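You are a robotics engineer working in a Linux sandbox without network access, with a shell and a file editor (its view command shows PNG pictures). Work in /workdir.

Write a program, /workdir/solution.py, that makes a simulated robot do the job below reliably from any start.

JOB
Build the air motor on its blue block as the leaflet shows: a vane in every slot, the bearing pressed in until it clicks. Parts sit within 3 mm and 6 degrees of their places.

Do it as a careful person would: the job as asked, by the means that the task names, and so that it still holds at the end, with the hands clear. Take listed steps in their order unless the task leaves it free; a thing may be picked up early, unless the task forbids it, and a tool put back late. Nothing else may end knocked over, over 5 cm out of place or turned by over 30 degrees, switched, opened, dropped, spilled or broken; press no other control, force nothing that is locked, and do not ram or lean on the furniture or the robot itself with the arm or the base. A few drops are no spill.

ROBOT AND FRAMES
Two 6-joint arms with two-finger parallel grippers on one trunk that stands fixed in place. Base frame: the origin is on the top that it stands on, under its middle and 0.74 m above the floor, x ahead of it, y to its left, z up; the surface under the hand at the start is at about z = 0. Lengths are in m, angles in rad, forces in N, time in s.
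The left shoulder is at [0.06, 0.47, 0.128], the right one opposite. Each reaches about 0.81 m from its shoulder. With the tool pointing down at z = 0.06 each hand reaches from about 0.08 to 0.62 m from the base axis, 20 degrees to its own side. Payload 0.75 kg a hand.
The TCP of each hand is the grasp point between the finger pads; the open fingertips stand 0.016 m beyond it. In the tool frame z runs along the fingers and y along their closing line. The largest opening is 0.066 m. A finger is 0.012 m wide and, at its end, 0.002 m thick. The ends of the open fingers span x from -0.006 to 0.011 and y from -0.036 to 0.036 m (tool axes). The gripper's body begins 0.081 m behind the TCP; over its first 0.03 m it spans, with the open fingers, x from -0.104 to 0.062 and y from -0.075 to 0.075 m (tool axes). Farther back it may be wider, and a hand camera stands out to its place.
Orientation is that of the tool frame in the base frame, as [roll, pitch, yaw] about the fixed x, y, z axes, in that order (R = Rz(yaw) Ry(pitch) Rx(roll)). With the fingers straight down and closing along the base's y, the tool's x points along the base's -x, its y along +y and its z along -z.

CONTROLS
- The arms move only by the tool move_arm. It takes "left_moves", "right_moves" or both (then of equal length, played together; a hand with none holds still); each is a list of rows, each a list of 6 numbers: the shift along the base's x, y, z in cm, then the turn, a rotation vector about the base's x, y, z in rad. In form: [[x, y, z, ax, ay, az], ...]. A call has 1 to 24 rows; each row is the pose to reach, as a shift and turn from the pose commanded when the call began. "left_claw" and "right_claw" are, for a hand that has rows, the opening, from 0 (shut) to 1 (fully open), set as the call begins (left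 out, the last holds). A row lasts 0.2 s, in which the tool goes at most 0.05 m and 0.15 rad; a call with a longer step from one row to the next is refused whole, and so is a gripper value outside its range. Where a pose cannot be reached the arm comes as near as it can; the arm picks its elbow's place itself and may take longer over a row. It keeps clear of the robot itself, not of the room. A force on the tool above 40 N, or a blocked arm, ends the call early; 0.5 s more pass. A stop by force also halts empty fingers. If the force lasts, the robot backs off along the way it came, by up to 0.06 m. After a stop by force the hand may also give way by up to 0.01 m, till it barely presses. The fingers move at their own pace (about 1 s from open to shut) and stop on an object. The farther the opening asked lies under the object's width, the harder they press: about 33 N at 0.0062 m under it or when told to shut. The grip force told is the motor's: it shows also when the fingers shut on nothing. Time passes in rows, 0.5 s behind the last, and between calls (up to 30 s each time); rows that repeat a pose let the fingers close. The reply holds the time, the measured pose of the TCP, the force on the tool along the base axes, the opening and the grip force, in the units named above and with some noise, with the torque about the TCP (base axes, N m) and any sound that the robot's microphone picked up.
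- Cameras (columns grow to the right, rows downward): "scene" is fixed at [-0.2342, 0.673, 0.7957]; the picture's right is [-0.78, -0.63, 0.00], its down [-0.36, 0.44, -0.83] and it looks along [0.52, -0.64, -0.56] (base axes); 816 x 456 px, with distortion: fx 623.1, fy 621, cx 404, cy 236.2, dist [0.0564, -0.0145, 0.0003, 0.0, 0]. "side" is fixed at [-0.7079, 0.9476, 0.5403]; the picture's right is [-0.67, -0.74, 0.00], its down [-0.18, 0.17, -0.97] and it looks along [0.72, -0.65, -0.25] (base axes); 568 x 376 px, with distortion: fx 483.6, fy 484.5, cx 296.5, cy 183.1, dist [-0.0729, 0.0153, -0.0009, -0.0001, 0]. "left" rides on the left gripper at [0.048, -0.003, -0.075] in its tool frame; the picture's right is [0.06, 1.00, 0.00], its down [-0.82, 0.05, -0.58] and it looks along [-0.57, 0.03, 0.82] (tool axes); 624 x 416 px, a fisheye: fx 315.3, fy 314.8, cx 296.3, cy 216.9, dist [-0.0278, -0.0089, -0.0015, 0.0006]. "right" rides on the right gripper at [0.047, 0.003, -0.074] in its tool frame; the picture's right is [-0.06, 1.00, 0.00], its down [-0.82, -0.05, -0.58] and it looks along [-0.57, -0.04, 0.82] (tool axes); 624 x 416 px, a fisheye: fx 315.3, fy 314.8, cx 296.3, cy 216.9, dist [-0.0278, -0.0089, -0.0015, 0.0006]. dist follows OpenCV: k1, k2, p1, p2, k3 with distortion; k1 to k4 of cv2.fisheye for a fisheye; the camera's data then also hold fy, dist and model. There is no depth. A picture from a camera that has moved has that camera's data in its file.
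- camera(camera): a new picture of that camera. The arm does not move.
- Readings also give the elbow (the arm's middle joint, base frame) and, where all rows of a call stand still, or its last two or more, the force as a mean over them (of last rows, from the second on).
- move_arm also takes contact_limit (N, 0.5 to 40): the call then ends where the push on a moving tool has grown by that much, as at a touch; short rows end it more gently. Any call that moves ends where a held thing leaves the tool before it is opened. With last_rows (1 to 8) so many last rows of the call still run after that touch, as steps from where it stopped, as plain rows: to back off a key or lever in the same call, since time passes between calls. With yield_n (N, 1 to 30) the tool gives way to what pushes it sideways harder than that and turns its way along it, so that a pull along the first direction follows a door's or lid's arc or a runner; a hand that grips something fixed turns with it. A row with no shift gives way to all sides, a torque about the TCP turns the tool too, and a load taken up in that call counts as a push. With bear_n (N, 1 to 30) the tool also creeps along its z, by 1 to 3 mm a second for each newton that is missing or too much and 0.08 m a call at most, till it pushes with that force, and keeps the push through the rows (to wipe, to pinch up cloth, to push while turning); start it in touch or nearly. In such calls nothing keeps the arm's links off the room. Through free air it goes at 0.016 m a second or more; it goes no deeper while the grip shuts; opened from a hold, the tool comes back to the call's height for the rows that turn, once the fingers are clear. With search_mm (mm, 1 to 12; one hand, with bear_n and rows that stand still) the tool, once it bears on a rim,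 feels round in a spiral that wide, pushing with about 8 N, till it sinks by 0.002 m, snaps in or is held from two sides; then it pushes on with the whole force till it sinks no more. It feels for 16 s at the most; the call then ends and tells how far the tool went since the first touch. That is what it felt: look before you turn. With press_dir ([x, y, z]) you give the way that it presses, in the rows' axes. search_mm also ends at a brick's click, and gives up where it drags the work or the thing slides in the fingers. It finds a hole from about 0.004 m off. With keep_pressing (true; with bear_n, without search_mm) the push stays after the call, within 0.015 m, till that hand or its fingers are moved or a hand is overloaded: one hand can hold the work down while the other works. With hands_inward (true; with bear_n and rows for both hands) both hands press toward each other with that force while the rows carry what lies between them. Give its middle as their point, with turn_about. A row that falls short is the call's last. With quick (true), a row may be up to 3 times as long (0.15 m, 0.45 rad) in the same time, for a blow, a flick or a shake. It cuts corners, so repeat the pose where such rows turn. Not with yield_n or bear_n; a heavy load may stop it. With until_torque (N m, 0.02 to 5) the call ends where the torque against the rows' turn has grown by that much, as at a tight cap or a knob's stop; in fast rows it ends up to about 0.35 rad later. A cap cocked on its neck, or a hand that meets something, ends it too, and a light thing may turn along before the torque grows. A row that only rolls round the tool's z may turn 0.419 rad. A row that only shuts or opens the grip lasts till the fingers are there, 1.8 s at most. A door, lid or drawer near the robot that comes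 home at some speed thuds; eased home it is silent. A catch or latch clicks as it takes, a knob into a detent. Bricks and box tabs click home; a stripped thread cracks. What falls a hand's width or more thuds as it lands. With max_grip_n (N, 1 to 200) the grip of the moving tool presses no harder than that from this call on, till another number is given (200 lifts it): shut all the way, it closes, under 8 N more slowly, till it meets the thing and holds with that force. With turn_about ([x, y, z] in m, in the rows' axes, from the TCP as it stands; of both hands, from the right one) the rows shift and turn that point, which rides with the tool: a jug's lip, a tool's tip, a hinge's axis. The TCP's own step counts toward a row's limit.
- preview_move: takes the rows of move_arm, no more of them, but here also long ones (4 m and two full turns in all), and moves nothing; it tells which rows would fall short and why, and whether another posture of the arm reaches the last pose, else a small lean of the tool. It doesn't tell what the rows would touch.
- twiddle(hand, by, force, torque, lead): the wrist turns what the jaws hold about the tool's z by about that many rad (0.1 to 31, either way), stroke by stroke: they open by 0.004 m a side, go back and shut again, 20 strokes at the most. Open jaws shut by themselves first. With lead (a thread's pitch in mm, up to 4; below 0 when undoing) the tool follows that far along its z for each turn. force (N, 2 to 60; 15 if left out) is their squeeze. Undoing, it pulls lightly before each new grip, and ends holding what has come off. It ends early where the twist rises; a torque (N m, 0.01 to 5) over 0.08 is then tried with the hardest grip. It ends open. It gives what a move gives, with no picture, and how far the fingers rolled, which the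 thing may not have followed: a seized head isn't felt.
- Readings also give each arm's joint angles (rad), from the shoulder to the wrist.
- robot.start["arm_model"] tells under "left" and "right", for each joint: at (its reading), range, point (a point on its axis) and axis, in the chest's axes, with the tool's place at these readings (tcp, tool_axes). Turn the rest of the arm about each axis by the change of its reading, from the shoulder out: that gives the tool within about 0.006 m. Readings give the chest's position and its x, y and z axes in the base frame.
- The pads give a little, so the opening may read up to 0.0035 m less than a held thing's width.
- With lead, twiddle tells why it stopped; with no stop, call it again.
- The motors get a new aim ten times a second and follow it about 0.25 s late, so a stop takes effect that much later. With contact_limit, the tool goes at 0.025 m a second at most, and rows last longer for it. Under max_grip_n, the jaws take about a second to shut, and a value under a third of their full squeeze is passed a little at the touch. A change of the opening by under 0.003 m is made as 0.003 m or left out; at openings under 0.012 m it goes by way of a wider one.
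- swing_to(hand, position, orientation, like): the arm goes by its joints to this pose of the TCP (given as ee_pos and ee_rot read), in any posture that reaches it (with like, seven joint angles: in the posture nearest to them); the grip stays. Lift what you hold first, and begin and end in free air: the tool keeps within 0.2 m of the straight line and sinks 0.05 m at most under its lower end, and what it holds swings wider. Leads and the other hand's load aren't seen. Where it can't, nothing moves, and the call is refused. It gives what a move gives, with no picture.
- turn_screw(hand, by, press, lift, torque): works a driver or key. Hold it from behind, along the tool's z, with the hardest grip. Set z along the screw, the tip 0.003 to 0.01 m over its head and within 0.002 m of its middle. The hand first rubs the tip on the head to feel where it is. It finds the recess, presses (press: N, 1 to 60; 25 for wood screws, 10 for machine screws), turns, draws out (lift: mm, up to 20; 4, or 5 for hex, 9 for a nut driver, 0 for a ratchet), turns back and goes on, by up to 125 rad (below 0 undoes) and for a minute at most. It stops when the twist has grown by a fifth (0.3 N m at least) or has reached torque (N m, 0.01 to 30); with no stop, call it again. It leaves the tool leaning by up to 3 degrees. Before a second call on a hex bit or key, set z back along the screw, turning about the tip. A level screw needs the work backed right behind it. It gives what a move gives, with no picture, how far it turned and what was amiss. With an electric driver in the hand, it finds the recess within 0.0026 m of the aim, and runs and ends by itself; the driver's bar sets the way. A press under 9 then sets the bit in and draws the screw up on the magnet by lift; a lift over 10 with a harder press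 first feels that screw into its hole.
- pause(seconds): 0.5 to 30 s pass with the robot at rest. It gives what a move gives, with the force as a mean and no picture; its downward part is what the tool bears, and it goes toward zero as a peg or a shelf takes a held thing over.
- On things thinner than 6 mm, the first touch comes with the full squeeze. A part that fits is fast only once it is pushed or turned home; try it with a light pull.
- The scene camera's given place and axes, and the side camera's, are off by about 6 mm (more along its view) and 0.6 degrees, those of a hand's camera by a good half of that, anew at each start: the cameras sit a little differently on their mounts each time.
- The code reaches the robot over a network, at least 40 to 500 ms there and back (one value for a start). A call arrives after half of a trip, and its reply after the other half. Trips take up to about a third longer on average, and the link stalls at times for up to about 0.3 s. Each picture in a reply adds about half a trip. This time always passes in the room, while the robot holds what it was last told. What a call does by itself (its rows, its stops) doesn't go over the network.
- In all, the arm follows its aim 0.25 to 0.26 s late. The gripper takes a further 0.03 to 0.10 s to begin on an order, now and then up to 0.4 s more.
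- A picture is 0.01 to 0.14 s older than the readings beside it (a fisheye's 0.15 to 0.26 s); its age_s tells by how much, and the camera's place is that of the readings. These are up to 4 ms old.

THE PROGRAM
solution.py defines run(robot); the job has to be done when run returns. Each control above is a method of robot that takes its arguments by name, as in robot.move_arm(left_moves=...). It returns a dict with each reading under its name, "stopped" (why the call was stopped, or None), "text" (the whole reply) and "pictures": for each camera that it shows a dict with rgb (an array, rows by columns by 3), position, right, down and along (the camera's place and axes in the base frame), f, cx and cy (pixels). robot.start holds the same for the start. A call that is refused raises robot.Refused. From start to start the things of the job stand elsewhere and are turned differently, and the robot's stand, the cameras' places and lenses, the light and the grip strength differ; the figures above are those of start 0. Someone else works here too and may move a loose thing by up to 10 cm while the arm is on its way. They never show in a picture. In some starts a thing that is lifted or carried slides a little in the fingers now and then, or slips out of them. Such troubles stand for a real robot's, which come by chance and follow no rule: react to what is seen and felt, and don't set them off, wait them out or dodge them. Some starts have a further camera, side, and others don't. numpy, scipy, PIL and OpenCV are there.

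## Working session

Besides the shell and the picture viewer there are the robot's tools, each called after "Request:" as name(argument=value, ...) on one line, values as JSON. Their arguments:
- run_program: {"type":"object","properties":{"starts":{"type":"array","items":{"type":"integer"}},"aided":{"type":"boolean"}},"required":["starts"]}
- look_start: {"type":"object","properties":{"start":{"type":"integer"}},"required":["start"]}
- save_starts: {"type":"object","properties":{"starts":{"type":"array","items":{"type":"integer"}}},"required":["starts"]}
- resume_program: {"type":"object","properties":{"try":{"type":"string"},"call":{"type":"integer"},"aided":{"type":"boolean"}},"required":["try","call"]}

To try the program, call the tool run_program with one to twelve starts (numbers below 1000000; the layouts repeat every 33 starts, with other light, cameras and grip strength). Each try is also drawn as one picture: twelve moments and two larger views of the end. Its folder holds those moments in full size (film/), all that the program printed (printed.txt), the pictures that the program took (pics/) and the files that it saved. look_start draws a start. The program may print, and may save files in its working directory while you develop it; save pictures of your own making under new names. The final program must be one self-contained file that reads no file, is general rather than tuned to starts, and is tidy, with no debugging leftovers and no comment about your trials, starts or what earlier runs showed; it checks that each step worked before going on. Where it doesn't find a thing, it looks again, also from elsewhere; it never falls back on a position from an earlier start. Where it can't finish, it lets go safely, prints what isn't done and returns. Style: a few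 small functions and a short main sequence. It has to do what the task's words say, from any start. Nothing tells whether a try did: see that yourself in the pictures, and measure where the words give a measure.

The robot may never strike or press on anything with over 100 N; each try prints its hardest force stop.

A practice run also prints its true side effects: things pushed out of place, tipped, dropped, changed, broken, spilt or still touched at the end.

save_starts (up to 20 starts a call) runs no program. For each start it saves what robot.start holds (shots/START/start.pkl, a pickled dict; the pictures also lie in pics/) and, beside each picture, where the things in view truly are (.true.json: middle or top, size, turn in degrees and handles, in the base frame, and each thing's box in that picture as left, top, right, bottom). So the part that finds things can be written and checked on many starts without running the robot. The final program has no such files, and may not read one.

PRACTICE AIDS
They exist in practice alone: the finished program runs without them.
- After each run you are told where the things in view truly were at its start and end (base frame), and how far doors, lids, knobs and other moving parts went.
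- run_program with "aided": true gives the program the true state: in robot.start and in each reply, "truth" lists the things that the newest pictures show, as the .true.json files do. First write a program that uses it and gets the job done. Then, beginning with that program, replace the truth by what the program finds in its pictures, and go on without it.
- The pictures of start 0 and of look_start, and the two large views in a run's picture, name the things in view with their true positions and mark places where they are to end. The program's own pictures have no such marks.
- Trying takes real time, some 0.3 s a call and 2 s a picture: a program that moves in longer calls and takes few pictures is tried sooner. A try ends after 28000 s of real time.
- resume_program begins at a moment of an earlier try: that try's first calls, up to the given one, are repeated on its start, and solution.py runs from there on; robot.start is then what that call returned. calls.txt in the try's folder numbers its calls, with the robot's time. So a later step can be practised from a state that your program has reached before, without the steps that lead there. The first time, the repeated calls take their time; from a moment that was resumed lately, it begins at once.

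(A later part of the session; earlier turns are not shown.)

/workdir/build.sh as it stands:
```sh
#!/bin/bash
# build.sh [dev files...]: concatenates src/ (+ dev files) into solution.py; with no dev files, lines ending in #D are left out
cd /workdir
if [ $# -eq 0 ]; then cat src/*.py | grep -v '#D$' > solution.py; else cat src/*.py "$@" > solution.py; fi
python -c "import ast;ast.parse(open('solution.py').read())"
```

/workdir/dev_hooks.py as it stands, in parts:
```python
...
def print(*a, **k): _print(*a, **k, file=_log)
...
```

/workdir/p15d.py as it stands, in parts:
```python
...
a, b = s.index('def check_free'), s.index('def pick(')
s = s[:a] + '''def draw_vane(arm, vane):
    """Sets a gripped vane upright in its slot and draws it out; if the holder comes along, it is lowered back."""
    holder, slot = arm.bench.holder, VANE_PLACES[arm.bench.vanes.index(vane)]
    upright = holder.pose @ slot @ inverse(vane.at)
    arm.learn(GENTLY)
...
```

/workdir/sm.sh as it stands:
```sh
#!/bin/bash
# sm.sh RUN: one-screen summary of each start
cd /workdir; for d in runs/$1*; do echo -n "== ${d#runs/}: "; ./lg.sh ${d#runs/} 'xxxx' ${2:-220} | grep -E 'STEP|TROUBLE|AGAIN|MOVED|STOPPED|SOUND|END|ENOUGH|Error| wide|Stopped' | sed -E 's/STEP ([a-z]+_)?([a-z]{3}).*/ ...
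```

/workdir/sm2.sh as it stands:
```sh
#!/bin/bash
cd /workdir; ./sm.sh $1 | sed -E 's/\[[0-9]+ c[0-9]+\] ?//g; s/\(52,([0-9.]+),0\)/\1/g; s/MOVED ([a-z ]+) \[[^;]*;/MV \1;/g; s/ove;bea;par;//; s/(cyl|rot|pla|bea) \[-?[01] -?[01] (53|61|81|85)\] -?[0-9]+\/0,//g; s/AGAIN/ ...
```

Request:
run_program(starts=[295,302,303,304,305,306,307,308,309,310,311,312], aided=true)

```text
start 295: the program ran to its end; ended at 1114 s after 668 calls; force stops 0; side effects: none; picture: runs/089_start295/film.png
truly, at the start (base frame, m): motor bench block middle [0.221, -0.144, 0.017], turned 132.0 degrees; motor cylinder middle [0.357, -0.359, 0.023], turned 115.0 degrees; dowel pin middle [0.28, 0.05, 0.039], turned -89.0 degrees; motor rotor middle [0.368, 0.077, 0.042], turned -152.0 degrees; rotor vane middle [0.249, -0.333, 0.028], turned -11.0 degrees; rotor vane middle [0.242, -0.368, 0.028], turned -11.0 degrees; rotor vane middle [0.236, -0.403, 0.028], turned -11.0 degrees; rotor vane middle [0.229, -0.439, 0.028], turned -11.0 degrees; rotor vane middle [0.222, -0.474, 0.028], turned -11.0 degrees; rotor vane middle [0.215, -0.509, 0.028], turned -11.0 degrees; front end plate middle [0.411, -0.133, 0.006], turned 75.0 degrees; ball bearing middle [0.339, -0.277, 0.004], turned -74.0 degrees; vane holder middle [0.232, -0.421, 0.009], turned -101.0 degrees; fuse stand middle [0.275, 0.69, 0.007], turned 0.0 degrees; air motor leaflet middle [0.595, -0.226, 0.133], turned -87.0 degrees
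truly, at the end (base frame, m): motor bench block middle [0.221, -0.144, 0.017], turned 132.0 degrees; motor cylinder middle [0.221, -0.145, 0.053], turned 131.0 degrees; dowel pin middle [0.202, -0.16, 0.048], turned -103.0 degrees; motor rotor middle [0.22, -0.144, 0.061], turned -168.0 degrees; rotor vane middle [0.207, -0.147, 0.052], turned 13.0 degrees; rotor vane middle [0.216, -0.158, 0.052], turned 72.0 degrees; rotor vane middle [0.211, -0.134, 0.052], turned -48.0 degrees; rotor vane middle [0.231, -0.155, 0.052], turned 132.0 degrees; rotor vane middle [0.225, -0.131, 0.052], turned 72.0 degrees; rotor vane middle [0.234, -0.141, 0.052], turned -168.0 degrees; front end plate middle [0.22, -0.144, 0.081], turned 133.0 degrees; ball bearing middle [0.22, -0.144, 0.085], turned -63.0 degrees; vane holder middle [0.239, -0.421, 0.009], turned -100.0 degrees; fuse stand middle [0.275, 0.69, 0.007], turned 0.0 degrees

start 302: the program ran to its end; ended at 1380 s after 689 calls; force stops 0; side effects: none; picture: runs/089_start302/film.png
truly, at the start (base frame, m): motor bench block middle [0.303, 0.003, 0.017], turned 131.0 degrees; motor cylinder middle [0.11, -0.109, 0.023], turned 115.0 degrees; dowel pin middle [0.262, 0.154, 0.039], turned -120.0 degrees; motor rotor middle [0.156, -0.025, 0.042], turned -142.0 degrees; rotor vane middle [0.205, -0.273, 0.028], turned 28.0 degrees; rotor vane middle [0.222, -0.305, 0.028], turned 28.0 degrees; rotor vane middle [0.239, -0.337, 0.028], turned 28.0 degrees; rotor vane middle [0.255, -0.369, 0.028], turned 28.0 degrees; rotor vane middle [0.272, -0.401, 0.028], turned 28.0 degrees; rotor vane middle [0.289, -0.433, 0.028], turned 28.0 degrees; front end plate middle [0.205, -0.139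, 0.006], turned -142.0 degrees; ball bearing middle [0.302, -0.19, 0.004], turned 67.0 degrees; vane holder middle [0.247, -0.353, 0.009], turned -62.0 degrees; rotor holder middle [0.281, 0.187, 0.01], turned -120.0 degrees; air motor leaflet middle [0.521, -0.124, 0.133], turned -92.0 degrees; fuse stand middle [0.225, 0.79, 0.007], turned 0.0 degrees
truly, at the end (base frame, m): motor bench block middle [0.303, 0.003, 0.017], turned 131.0 degrees; motor cylinder middle [0.303, 0.003, 0.053], turned 131.0 degrees; dowel pin middle [0.285, -0.013, 0.049], turned -83.0 degrees; motor rotor middle [0.303, 0.003, 0.061], turned -169.0 degrees; rotor vane middle [0.308, 0.016, 0.052], turned 71.0 degrees; front end plate middle [0.303, 0.003, 0.081], turned 130.0 degrees; ball bearing middle [0.303, 0.003, 0.085], turned 47.0 degrees; vane holder middle [0.255, -0.354, 0.009], turned -63.0 degrees; fuse stand middle [0.225, 0.79, 0.007], turned 0.0 degrees

start 303: the program ran to its end; ended at 1336 s after 685 calls; force stops 0; side effects: none; picture: runs/089_start303/film.png
truly, at the start (base frame, m): motor bench block middle [0.136, -0.108, 0.017], turned 164.0 degrees; motor cylinder middle [0.232, 0.04, 0.023], turned -34.0 degrees; dowel pin middle [0.201, 0.16, 0.039], turned -126.0 degrees; motor rotor middle [0.307, 0.167, 0.02], turned 58.0 degrees; rotor vane middle [0.297, -0.277, 0.028], turned 15.0 degrees; rotor vane middle [0.306, -0.312, 0.028], turned 15.0 degrees; rotor vane middle [0.315, -0.347, 0.028], turned 15.0 degrees; rotor vane middle [0.325, -0.381, 0.028], turned 15.0 degrees; rotor vane middle [0.334, -0.416, 0.028], turned 15.0 degrees; rotor vane middle [0.343, -0.451, 0.028], turned 15.0 degrees; front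 end plate middle [0.403, -0.121, 0.006], turned 126.0 degrees; ball bearing middle [0.429, -0.379, 0.004], turned -16.0 degrees; rotor holder middle [0.223, 0.191, 0.01], turned -126.0 degrees; vane holder middle [0.32, -0.364, 0.009], turned -75.0 degrees; air motor leaflet middle [0.586, -0.137, 0.133], turned -93.0 degrees
truly, at the end (base frame, m): motor bench block middle [0.136, -0.108, 0.017], turned 164.0 degrees; motor cylinder middle [0.136, -0.108, 0.053], turned 163.0 degrees; dowel pin middle [0.129, -0.132, 0.048], turned -136.0 degrees; motor rotor middle [0.136, -0.108, 0.061], turned -17.0 degrees; rotor vane middle [0.147, -0.098, 0.052], turned -140.0 degrees; rotor vane middle [0.133, -0.095, 0.052], turned -78.0 degrees; rotor vane middle [0.15, -0.112, 0.052], turned 161.0 degrees; rotor vane middle [0.123, -0.104, 0.052], turned -19.0 degrees; rotor vane middle [0.139, -0.122, 0.052], turned 102.0 degrees; rotor vane middle [0.126, -0.118, 0.052], turned 41.0 degrees; front end plate middle [0.137, -0.108, 0.081], turned 163.0 degrees; ball bearing middle [0.137, -0.108, 0.085], turned 60.0 degrees; vane holder middle [0.323, -0.365, 0.009], turned -74.0 degrees; fuse stand middle [0.275, 0.79, 0.007], turned 0.0 degrees

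start 304: the program ran to its end; ended at 1206 s after 668 calls; force stops 0; side effects: none; picture: runs/089_start304/film.png
truly, at the start (base frame, m): motor bench block middle [0.382, -0.178, 0.017], turned 57.0 degrees; motor cylinder middle [0.178, 0.049, 0.023], turned -100.0 degrees; dowel pin middle [0.267, 0.173, 0.039], turned -81.0 degrees; motor rotor middle [0.193, -0.074, 0.042], turned 34.0 degrees; rotor vane middle [0.158, -0.187, 0.028], turned -1.0 degrees; rotor vane middle [0.157, -0.223, 0.028], turned -1.0 degrees; rotor vane middle [0.157, -0.259, 0.028], turned -1.0 degrees; rotor vane middle [0.156, -0.295, 0.028], turned -1.0 degrees; rotor vane middle [0.156, -0.331, 0.028], turned -1.0 degrees; rotor vane middle [0.155, -0.367, 0.028], turned -1.0 degrees; front end plate middle [0.401, -0.385, 0.006], turned -40.0 degrees; ball bearing middle [0.318, -0.465, 0.004], turned -165.0 degrees; vane holder middle [0.156, -0.277, 0.009], turned -91.0 degrees; rotor holder middle [0.261, 0.211, 0.01], turned -81.0 degrees; fuse stand middle [0.275, 0.79, 0.007], turned 0.0 degrees
truly, at the end (base frame, m): motor bench block middle [0.382, -0.178, 0.017], turned 57.0 degrees; motor cylinder middle [0.381, -0.178, 0.053], turned 55.0 degrees; dowel pin middle [0.361, -0.164, 0.048], turned 177.0 degrees; motor rotor middle [0.382, -0.178, 0.061], turned -124.0 degrees; rotor vane middle [0.375, -0.164, 0.052], turned -64.0 degrees; rotor vane middle [0.39, -0.167, 0.052], turned 55.0 degrees; rotor vane middle [0.373, -0.19, 0.052], turned 55.0 degrees; rotor vane middle [0.396, -0.179, 0.052], turned 175.0 degrees; rotor vane middle [0.388, -0.192, 0.052], turned -65.0 degrees; rotor vane middle [0.366, -0.177, 0.052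], turned 178.0 degrees; front end plate middle [0.382, -0.178, 0.081], turned 55.0 degrees; ball bearing middle [0.382, -0.178, 0.085], turned -138.0 degrees; vane holder middle [0.187, -0.26, 0.009], turned -90.0 degrees

start 305: the program ran to its end; ended at 1041 s after 617 calls; force stops 0; side effects: none; picture: runs/089_start305/film.png
truly, at the start (base frame, m): motor bench block middle [0.298, -0.091, 0.017], turned 156.0 degrees; motor cylinder middle [0.116, -0.002, 0.023], turned 46.0 degrees; dowel pin middle [0.308, 0.137, 0.039], turned -78.0 degrees; motor rotor middle [0.354, 0.043, 0.042], turned 88.0 degrees; rotor vane middle [0.289, -0.224, 0.028], turned -8.0 degrees; rotor vane middle [0.285, -0.26, 0.028], turned -8.0 degrees; rotor vane middle [0.28, -0.296, 0.028], turned -8.0 degrees; rotor vane middle [0.275, -0.331, 0.028], turned -8.0 degrees; rotor vane middle [0.27, -0.367, 0.028], turned -8.0 degrees; rotor vane middle [0.265, -0.402, 0.028], turned -8.0 degrees; front end plate middle [0.182, -0.315, 0.006], turned -176.0 degrees; ball bearing middle [0.368, -0.267, 0.004], turned -42.0 degrees; vane holder middle [0.277, -0.313, 0.009], turned -98.0 degrees; rotor holder middle [0.3, 0.174, 0.01], turned -78.0 degrees; fuse stand middle [0.225, 0.74, 0.007], turned 0.0 degrees
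truly, at the end (base frame, m): motor bench block middle [0.298, -0.091, 0.017], turned 156.0 degrees; motor cylinder middle [0.297, -0.091, 0.053], turned 156.0 degrees; dowel pin middle [0.288, -0.113, 0.048], turned -57.0 degrees; motor rotor middle [0.298, -0.091, 0.061], turned 96.0 degrees; rotor vane middle [0.299, -0.105, 0.052], turned 96.0 degrees; rotor vane middle [0.286, -0.1, 0.052], turned 36.0 degrees; rotor vane middle [0.31, -0.097, 0.052], turned 156.0 degrees; rotor vane middle [0.285, -0.085, 0.052], turned -24.0 degrees; rotor vane middle [0.309, -0.083, 0.052], turned 37.0 degrees; rotor vane middle [0.296, -0.077, 0.052], turned -83.0 degrees; front end plate middle [0.298, -0.091, 0.081], turned 154.0 degrees; ball bearing middle [0.298, -0.091, 0.085], turned -37.0 degrees; vane holder middle [0.279, -0.315, 0.009], turned -98.0 degrees

start 306: the program ran to its end; ended at 1370 s after 654 calls; force stops 0; side effects: none; picture: runs/089_start306/film.png
truly, at the start (base frame, m): motor bench block middle [0.354, -0.122, 0.017], turned 73.0 degrees; motor cylinder middle [0.115, 0.097, 0.023], turned -130.0 degrees; dowel pin middle [0.313, 0.188, 0.039], turned -102.0 degrees; motor rotor middle [0.135, 0.231, 0.042], turned -101.0 degrees; rotor vane middle [0.358, -0.266, 0.028], turned 12.0 degrees; rotor vane middle [0.366, -0.301, 0.028], turned 12.0 degrees; rotor vane middle [0.373, -0.336, 0.028], turned 12.0 degrees; rotor vane middle [0.381, -0.371, 0.028], turned 12.0 degrees; rotor vane middle [0.389, -0.407, 0.028], turned 12.0 degrees; rotor vane middle [0.397, -0.442, 0.028], turned 12.0 degrees; front end plate middle [0.106, -0.069, 0.006], turned 140.0 degrees; ball bearing middle [0.275, -0.523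, 0.004], turned 156.0 degrees; rotor holder middle [0.321, 0.225, 0.01], turned -102.0 degrees; air motor leaflet middle [0.556, -0.107, 0.133], turned -88.0 degrees; vane holder middle [0.377, -0.354, 0.009], turned -78.0 degrees
truly, at the end (base frame, m): motor bench block middle [0.354, -0.122, 0.017], turned 73.0 degrees; motor cylinder middle [0.353, -0.122, 0.053], turned 72.0 degrees; dowel pin middle [0.33, -0.115, 0.048], turned -49.0 degrees; motor rotor middle [0.354, -0.122, 0.061], turned -166.0 degrees; rotor vane middle [0.364, -0.133, 0.052], turned 134.0 degrees; rotor vane middle [0.367, -0.119, 0.052], turned -166.0 degrees; rotor vane middle [0.35, -0.136, 0.052], turned 74.0 degrees; rotor vane middle [0.358, -0.109, 0.052], turned 76.0 degrees; rotor vane middle [0.34, -0.126, 0.052], turned 14.0 degrees; rotor vane middle [0.344, -0.112, 0.052], turned -46.0 degrees; front end plate middle [0.354, -0.123, 0.081], turned 73.0 degrees; ball bearing middle [0.354, -0.123, 0.085], turned -131.0 degrees; vane holder middle [0.38, -0.359, 0.009], turned -78.0 degrees

start 307: the program ran to its end; ended at 1084 s after 642 calls; force stops 0; side effects: none; picture: runs/089_start307/film.png
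truly, at the start (base frame, m): motor bench block middle [0.295, -0.085, 0.017], turned 6.0 degrees; motor cylinder middle [0.17, 0.295, 0.023], turned 91.0 degrees; dowel pin middle [0.274, 0.055, 0.039], turned -107.0 degrees; motor rotor middle [0.381, 0.04, 0.042], turned -132.0 degrees; rotor vane middle [0.154, -0.16, 0.028], turned 6.0 degrees; rotor vane middle [0.158, -0.196, 0.028], turned 6.0 degrees; rotor vane middle [0.162, -0.232, 0.028], turned 6.0 degrees; rotor vane middle [0.165, -0.267, 0.028], turned 6.0 degrees; rotor vane middle [0.169, -0.303, 0.028], turned 6.0 degrees; rotor vane middle [0.172, -0.339, 0.028], turned 6.0 degrees; front end plate middle [0.306, -0.431, 0.006], turned 24.0 degrees; ball bearing middle [0.298, -0.243, 0.004], turned -22.0 degrees; fuse stand middle [0.225, 0.74, 0.007], turned 0.0 degrees; vane holder middle [0.163, -0.25, 0.009], turned -84.0 degrees; rotor holder middle [0.285, 0.091, 0.01], turned -107.0 degrees
truly, at the end (base frame, m): motor bench block middle [0.295, -0.085, 0.017], turned 6.0 degrees; motor cylinder middle [0.295, -0.084, 0.053], turned 6.0 degrees; dowel pin middle [0.293, -0.06, 0.049], turned -119.0 degrees; motor rotor middle [0.295, -0.084, 0.061], turned -113.0 degrees; rotor vane middle [0.289, -0.098, 0.052], turned 65.0 degrees; rotor vane middle [0.304, -0.097, 0.052], turned 126.0 degrees; rotor vane middle [0.281, -0.086, 0.052], turned 7.0 degrees; rotor vane middle [0.309, -0.083, 0.052], turned -174.0 degrees; rotor vane middle [0.286, -0.073, 0.052], turned 127.0 degrees; rotor vane middle [0.3, -0.072, 0.052], turned -112.0 degrees; front end plate middle [0.295, -0.084, 0.081], turned 5.0 degrees; ball bearing middle [0.295, -0.084, 0.085], turned -14.0 degrees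; fuse stand middle [0.225, 0.74, 0.007], turned 0.0 degrees; vane holder middle [0.169, -0.244, 0.009], turned -84.0 degrees

start 308: the program ran to its end; ended at 1113 s after 669 calls; force stops 0; side effects: none; picture: runs/089_start308/film.png
truly, at the start (base frame, m): motor bench block middle [0.355, -0.111, 0.017], turned 89.0 degrees; motor cylinder middle [0.323, -0.24, 0.023], turned 157.0 degrees; dowel pin middle [0.284, 0.188, 0.039], turned -118.0 degrees; motor rotor middle [0.348, 0.034, 0.042], turned 120.0 degrees; rotor vane middle [0.167, -0.264, 0.028], turned 17.0 degrees; rotor vane middle [0.177, -0.298, 0.028], turned 17.0 degrees; rotor vane middle [0.187, -0.332, 0.028], turned 17.0 degrees; rotor vane middle [0.198, -0.367, 0.028], turned 17.0 degrees; rotor vane middle [0.208, -0.401, 0.028], turned 17.0 degrees; rotor vane middle [0.219, -0.436, 0.028], turned 17.0 degrees; front end plate middle [0.323, -0.351, 0.006], turned -35.0 degrees; ball bearing middle [0.249, -0.154, 0.004], turned -82.0 degrees; vane holder middle [0.193, -0.35, 0.009], turned -73.0 degrees; rotor holder middle [0.302, 0.222, 0.01], turned -118.0 degrees; fuse stand middle [0.275, 0.79, 0.007], turned 0.0 degrees
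truly, at the end (base frame, m): motor bench block middle [0.355, -0.111, 0.017], turned 89.0 degrees; motor cylinder middle [0.355, -0.112, 0.053], turned 89.0 degrees; dowel pin middle [0.33, -0.111, 0.048], turned -59.0 degrees; motor rotor middle [0.355, -0.111, 0.061], turned 89.0 degrees; rotor vane middle [0.367, -0.118, 0.052], turned 149.0 degrees; front end plate middle [0.355, -0.111, 0.081], turned 91.0 degrees; ball bearing middle [0.355, -0.111, 0.085], turned -82.0 degrees; vane holder middle [0.199, -0.348, 0.009], turned -73.0 degrees; fuse stand middle [0.275, 0.79, 0.007], turned 0.0 degrees

start 309: the program ran to its end; ended at 1150 s after 669 calls; force stops 0; side effects: none; picture: runs/089_start309/film.png
truly, at the start (base frame, m): motor bench block middle [0.198, -0.223, 0.017], turned 94.0 degrees; motor cylinder middle [0.223, -0.102, 0.023], turned 129.0 degrees; dowel pin middle [0.366, -0.014, 0.039], turned -69.0 degrees; motor rotor middle [0.365, 0.161, 0.042], turned -170.0 degrees; rotor vane middle [0.272, -0.355, 0.028], turned -15.0 degrees; rotor vane middle [0.263, -0.389, 0.028], turned -15.0 degrees; rotor vane middle [0.253, -0.424, 0.028], turned -15.0 degrees; rotor vane middle [0.244, -0.459, 0.028], turned -15.0 degrees; rotor vane middle [0.235, -0.494, 0.028], turned -15.0 degrees; rotor vane middle [0.226, -0.529, 0.028], turned -15.0 degrees; front end plate middle [0.402, -0.209, 0.006], turned 63.0 degrees; ball bearing middle [0.376, -0.406, 0.004], turned -71.0 degrees; vane holder middle [0.249, -0.442, 0.009], turned -105.0 degrees; fuse stand middle [0.275, 0.69, 0.007], turned 0.0 degrees; air motor leaflet middle [0.606, -0.307, 0.133], turned -93.0 degrees
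truly, at the end (base frame, m): motor bench block middle [0.198, -0.223, 0.017], turned 94.0 degrees; motor cylinder middle [0.198, -0.223, 0.053], turned 93.0 degrees; dowel pin middle [0.173, -0.224, 0.048], turned -118.0 degrees; motor rotor middle [0.198, -0.223, 0.061], turned 37.0 degrees; rotor vane middle [0.185, -0.217, 0.052], turned -21.0 degrees; rotor vane middle [0.196, -0.209, 0.052], turned -80.0 degrees; rotor vane middle [0.199, -0.237, 0.052], turned 98.0 degrees; rotor vane middle [0.21, -0.213, 0.052], turned 40.0 degrees; rotor vane middle [0.212, -0.229, 0.052], turned 159.0 degrees; rotor vane middle [0.186, -0.232, 0.052], turned 40.0 degrees; front end plate middle [0.198, -0.223, 0.081], turned 93.0 degrees; ball bearing middle [0.198, -0.223, 0.085], turned -9.0 degrees; vane holder middle [0.253, -0.446, 0.009], turned -104.0 degrees

start 310: the program ran to its end; ended at 1063 s after 637 calls; force stops 0; side effects: none; picture: runs/089_start310/film.png
truly, at the start (base frame, m): motor bench block middle [0.378, -0.084, 0.017], turned 3.0 degrees; motor cylinder middle [0.258, -0.146, 0.023], turned -32.0 degrees; dowel pin middle [0.396, 0.044, 0.039], turned -102.0 degrees; motor rotor middle [0.175, -0.257, 0.042], turned 66.0 degrees; rotor vane middle [0.373, -0.209, 0.028], turned -3.0 degrees; rotor vane middle [0.371, -0.245, 0.028], turned -3.0 degrees; rotor vane middle [0.369, -0.281, 0.028], turned -3.0 degrees; rotor vane middle [0.367, -0.317, 0.028], turned -3.0 degrees; rotor vane middle [0.365, -0.353, 0.028], turned -3.0 degrees; rotor vane middle [0.364, -0.389, 0.028], turned -3.0 degrees; front end plate middle [0.282, -0.465, 0.006], turned 66.0 degrees; ball bearing middle [0.306, -0.22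, 0.004], turned 175.0 degrees; vane holder middle [0.368, -0.299, 0.009], turned -93.0 degrees; air motor leaflet middle [0.581, -0.277, 0.133], turned -96.0 degrees; fuse stand middle [0.275, 0.69, 0.007], turned 0.0 degrees
truly, at the end (base frame, m): motor bench block middle [0.378, -0.084, 0.017], turned 3.0 degrees; motor cylinder middle [0.377, -0.084, 0.053], turned 1.0 degrees; dowel pin middle [0.377, -0.059, 0.048], turned -103.0 degrees; motor rotor middle [0.378, -0.084, 0.061], turned 60.0 degrees; rotor vane middle [0.385, -0.071, 0.052], turned 60.0 degrees; rotor vane middle [0.37, -0.071, 0.052], turned -59.0 degrees; rotor vane middle [0.391, -0.084, 0.052], turned 0.0 degrees; rotor vane middle [0.363, -0.084, 0.052], turned 0.0 degrees; rotor vane middle [0.385, -0.096, 0.052], turned 120.0 degrees; rotor vane middle [0.371, -0.096, 0.052], turned 61.0 degrees; front end plate middle [0.377, -0.083, 0.081], turned 2.0 degrees; ball bearing middle [0.377, -0.083, 0.085], turned -126.0 degrees; fuse stand middle [0.275, 0.69, 0.007], turned 0.0 degrees; vane holder middle [0.37, -0.3, 0.009], turned -93.0 degrees

start 311: the program ran to its end; ended at 1287 s after 642 calls; force stops 0; side effects: none; picture: runs/089_start311/film.png
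truly, at the start (base frame, m): motor bench block middle [0.207, -0.092, 0.017], turned -172.0 degrees; motor cylinder middle [0.176, 0.032, 0.023], turned 77.0 degrees; dowel pin middle [0.304, 0.102, 0.039], turned -85.0 degrees; motor rotor middle [0.392, 0.083, 0.042], turned -136.0 degrees; rotor vane middle [0.182, -0.2, 0.028], turned -5.0 degrees; rotor vane middle [0.179, -0.236, 0.028], turned -5.0 degrees; rotor vane middle [0.176, -0.272, 0.028], turned -5.0 degrees; rotor vane middle [0.173, -0.308, 0.028], turned -5.0 degrees; rotor vane middle [0.171, -0.344, 0.028], turned -5.0 degrees; rotor vane middle [0.168, -0.38, 0.028], turned -5.0 degrees; front end plate middle [0.327, -0.25, 0.006], turned -93.0 degrees; ball bearing middle [0.254, -0.254, 0.004], turned 147.0 degrees; vane holder middle [0.175, -0.29, 0.009], turned -95.0 degrees; rotor holder middle [0.3, 0.14, 0.01], turned -85.0 degrees; air motor leaflet middle [0.546, -0.114, 0.133], turned -93.0 degrees; fuse stand middle [0.225, 0.79, 0.007], turned 0.0 degrees
truly, at the end (base frame, m): motor bench block middle [0.208, -0.092, 0.017], turned -172.0 degrees; motor cylinder middle [0.208, -0.093, 0.053], turned -172.0 degrees; dowel pin middle [0.211, -0.117, 0.048], turned -53.0 degrees; motor rotor middle [0.207, -0.092, 0.061], turned -172.0 degrees; rotor vane middle [0.216, -0.104, 0.052], turned 129.0 degrees; rotor vane middle [0.202, -0.106, 0.052], turned 67.0 degrees; rotor vane middle [0.221, -0.09, 0.052], turned -171.0 degrees; rotor vane middle [0.192, -0.094, 0.052], turned 11.0 degrees; rotor vane middle [0.212, -0.079, 0.052], turned 69.0 degrees; rotor vane middle [0.199, -0.081, 0.052], turned 128.0 degrees; front end plate middle [0.207, -0.092, 0.081], turned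 -171.0 degrees; ball bearing middle [0.207, -0.092, 0.085], turned -147.0 degrees; vane holder middle [0.21, -0.278, 0.009], turned -93.0 degrees

start 312: the program ran to its end; ended at 1245 s after 674 calls; force stops 0; side effects: none; picture: runs/089_start312/film.png
truly, at the start (base frame, m): motor bench block middle [0.416, 0.014, 0.017], turned 150.0 degrees; motor cylinder middle [0.117, 0.296, 0.023], turned -78.0 degrees; dowel pin middle [0.301, 0.183, 0.039], turned -82.0 degrees; motor rotor middle [0.238, -0.041, 0.042], turned 60.0 degrees; rotor vane middle [0.265, -0.179, 0.028], turned -4.0 degrees; rotor vane middle [0.263, -0.215, 0.028], turned -4.0 degrees; rotor vane middle [0.261, -0.251, 0.028], turned -4.0 degrees; rotor vane middle [0.258, -0.287, 0.028], turned -4.0 degrees; rotor vane middle [0.256, -0.323, 0.028], turned -4.0 degrees; rotor vane middle [0.254, -0.359, 0.028], turned -4.0 degrees; front end plate middle [0.104, -0.166, 0.006], turned 52.0 degrees; ball bearing middle [0.365, -0.201, 0.004], turned -34.0 degrees; vane holder middle [0.259, -0.269, 0.009], turned -94.0 degrees; rotor holder middle [0.296, 0.221, 0.01], turned -82.0 degrees; air motor leaflet middle [0.614, -0.03, 0.133], turned -90.0 degrees
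truly, at the end (base frame, m): motor bench block middle [0.416, 0.014, 0.017], turned 150.0 degrees; motor cylinder middle [0.416, 0.013, 0.053], turned 150.0 degrees; dowel pin middle [0.404, -0.008, 0.048], turned 0.0 degrees; motor rotor middle [0.416, 0.013, 0.061], turned 30.0 degrees; rotor vane middle [0.417, -0.001, 0.052], turned 91.0 degrees; rotor vane middle [0.416, 0.031, 0.052], turned 91.0 degrees; rotor vane middle [0.404, 0.006, 0.052], turned 32.0 degrees; rotor vane middle [0.403, 0.021, 0.052], turned -29.0 degrees; rotor vane middle [0.43, 0.022, 0.052], turned 32.0 degrees; rotor vane middle [0.431, 0.005, 0.052], turned -28.0 degrees; front end plate middle [0.416, 0.013, 0.081], turned 150.0 degrees; ball bearing middle [0.416, 0.013, 0.085], turned -65.0 degrees; fuse stand middle [0.275, 0.84, 0.007], turned 0.0 degrees; vane holder middle [0.262, -0.264, 0.009], turned -92.0 degrees
```

```bash
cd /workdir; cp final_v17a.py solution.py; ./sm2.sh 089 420
```

```text
== 089_start295: pin;w;cyl;pin;rot;w; A; A;rot;van;van;van;van;van;van;van;pla;bea;bea;snap;END 668 1648 [pin [1 25 48] 125/0,[13.3,13.6,14.1,14.3,14.9,14.9]];
== 089_start302: pin;cyl; A;pin;rot;rot;van;van;van;van; A;van;van;van;pla;bea;bea;snap;END 689 1898 [pin [0 24 49] 145/1,[13.5,13.9,14.1,14.2,14.3,14.9]];
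== 089_start303: pin;w;cyl;w;pin;rot;w;rot;van;van;van;van;van;van;van;pla;bea;bea;snap;END 685 1842 [pin [0 25 48] 59/0,[13.3,13.6,14.1,14.3,14.6,14.9]];
== 089_start304: pin;cyl;pin;rot;rot;van;MV vane holder;van;van;van;van;van;van;pla;bea;bea;snap;END 668 1726 [pin [0 25 48] 119/1,[13.6,14.0,15.0,15.2,15.7,16.0]];
== 089_start305: pin;cyl;pin;rot;rot;van;van;van;van;van;van;van;pla;bea;bea;snap;END 617 1564 [pin [0 24 48] 147/0,[13.4,13.6,14.0,14.1,14.3,15.0]];
== 089_start306: pin;cyl;pin;w;rot;rot;van;van;van;A;van;van;van;van;pla;bea;MV ball bearing;w;!bearing cannot be seen;bea;snap;END 654 1794 [pin [0 25 48] -122/0,[13.3,13.6,14.1,14.6,14.6,14.9]];
== 089_start307: pin;cyl;pin;rot;rot;van;van;van;van;van;van;van;pla;bea;bea;snap;END 642 1619 [pin [1 25 49] -125/1,[13.9,14.0,14.1,14.3,15.0,15.0]];
== 089_start308: pin;cyl;pin;w;w;rot;rot;van;van;A;van;A;A;van;van;van;van;pla;bea;bea;snap;END 669 1673 [pin [0 25 48] -148/0,[13.9,13.9,13.9,13.9,14.0,14.0]];
== 089_start309: pin;cyl;pin;rot;w;rot;van;van;van;van;van;van;van;pla;bea;bea;snap;END 669 1688 [pin [1 25 48] 148/1,[14.0,14.1,14.3,15.0,15.2,15.6]];
== 089_start310: pin;cyl;pin;rot;rot;van;van;van;van;van;van; A;van;pla;bea;bea;snap;END 637 1595 [pin [0 25 48] -106/1,[13.0,13.9,13.9,14.8,15.0,15.3];
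== 089_start311: pin;cyl;w;pin;w;rot;rot;van;MV vane holder;van;van;van;van;van;van;pla;bea;bea;snap;END 642 1763 [pin [1 25 48] 119/0,[13.2,13.6,14.2,14.4,15.2,16.1]];
== 089_start312: pin;cyl;pin;w;rot;w;rot;van;w;van;van;van;van;w;A;A;van;van;pla;w;bea;bea;snap;END 674 1778 [pin [-1 25 48] -150/1,[14.4,14.8,15.0,16.1,17.0,(52,17.5,0;
```

```bash
cd /workdir; ./build.sh; wc solution.py; awk 'length>125' solution.py; grep -n -E 'print|DEV|truth|open\(|pickle|#D' solution.py; python - <<'E'
import ast,collections
t=ast.parse(open('solution.py').read())
used=collections.Counter(n.id for n in ast.walk(t) if isinstance(n,ast.Name) and isinstance(n.ctx,ast.Load)); attrs={n.attr for n in ast.walk(t) if isinstance(n,ast.Attribute) and isinstance(n.ctx,ast.Load)}
for n in ast.walk(t):
    if isinstance(n,(ast.FunctionDef,ast.ClassDef)) and not used[n.name] and n.name not in attrs: print('unused def',n.name)
    if isinstance(n,ast.alias) and not used[n.asname or n.name]: print('unused import',n.name)
    if isinstance(n,ast.Name) and isinstance(n.ctx,ast.Store) and not used[n.id] and n.id!='_': print('unused name',n.id)
import builtins
g={n.name for n in t.body if isinstance(n,(ast.FunctionDef,ast.ClassDef))}|{x.id for n in t.body if isinstance(n,ast.Assign) for x in ast.walk(n) if isinstance(x,ast.Name) and isinstance(x.ctx,ast.Store)}|{a.asname or a.name for a in ast.walk(t) if isinstance(a,ast.alias)}|set(dir(builtins))
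for f in [f for n in t.body for f in ([n] if isinstance(n,ast.FunctionDef) else n.body if isinstance(n,ast.ClassDef) else []) if isinstance(f,ast.FunctionDef)]:
    st={x.id for x in ast.walk(f) if isinstance(x,ast.Name) and isinstance(x.ctx,ast.Store)}; ar={x.arg for x in ast.walk(f) if isinstance(x,ast.arg)}|{x.name for x in ast.walk(f) if isinstance(x,(ast.FunctionDef,ast.ExceptHandler))}
    ld={x.id for x in ast.walk(f) if isinstance(x,ast.Name) and isinstance(x.ctx,ast.Load)}
    if st-ld-{'_'}: print(f.name,'unused',st-ld-{'_'})
    if ld-st-ar-g: print(f.name,'undefined',ld-st-ar-g)
E
cp solution.py final_v19a.py; rm -rf src_ctx19; cp -r src src_ctx19
```

```text
 1909 11727 90908 solution.py
1091:    seen, printed = picture.sample(picture.mask, uv) + 1e-6, np.array(list(''.join(LEAFLET_BLUES.values())), float)
1092:    a, b = [seen * (shade - np.mean(seen * shade, 1)[:, None] / seen.mean(1)[:, None]) for shade in (blues, printed)]
1093:    likeness = np.mean(a * b, 1) / ((a.std(1) + 0.005) * printed.std())
1904:            print(f'Stopped, as {trouble}. Not done:', ', '.join(step.__name__.replace('_', ' ') for step in STEPS[done:]))
unused def run
```

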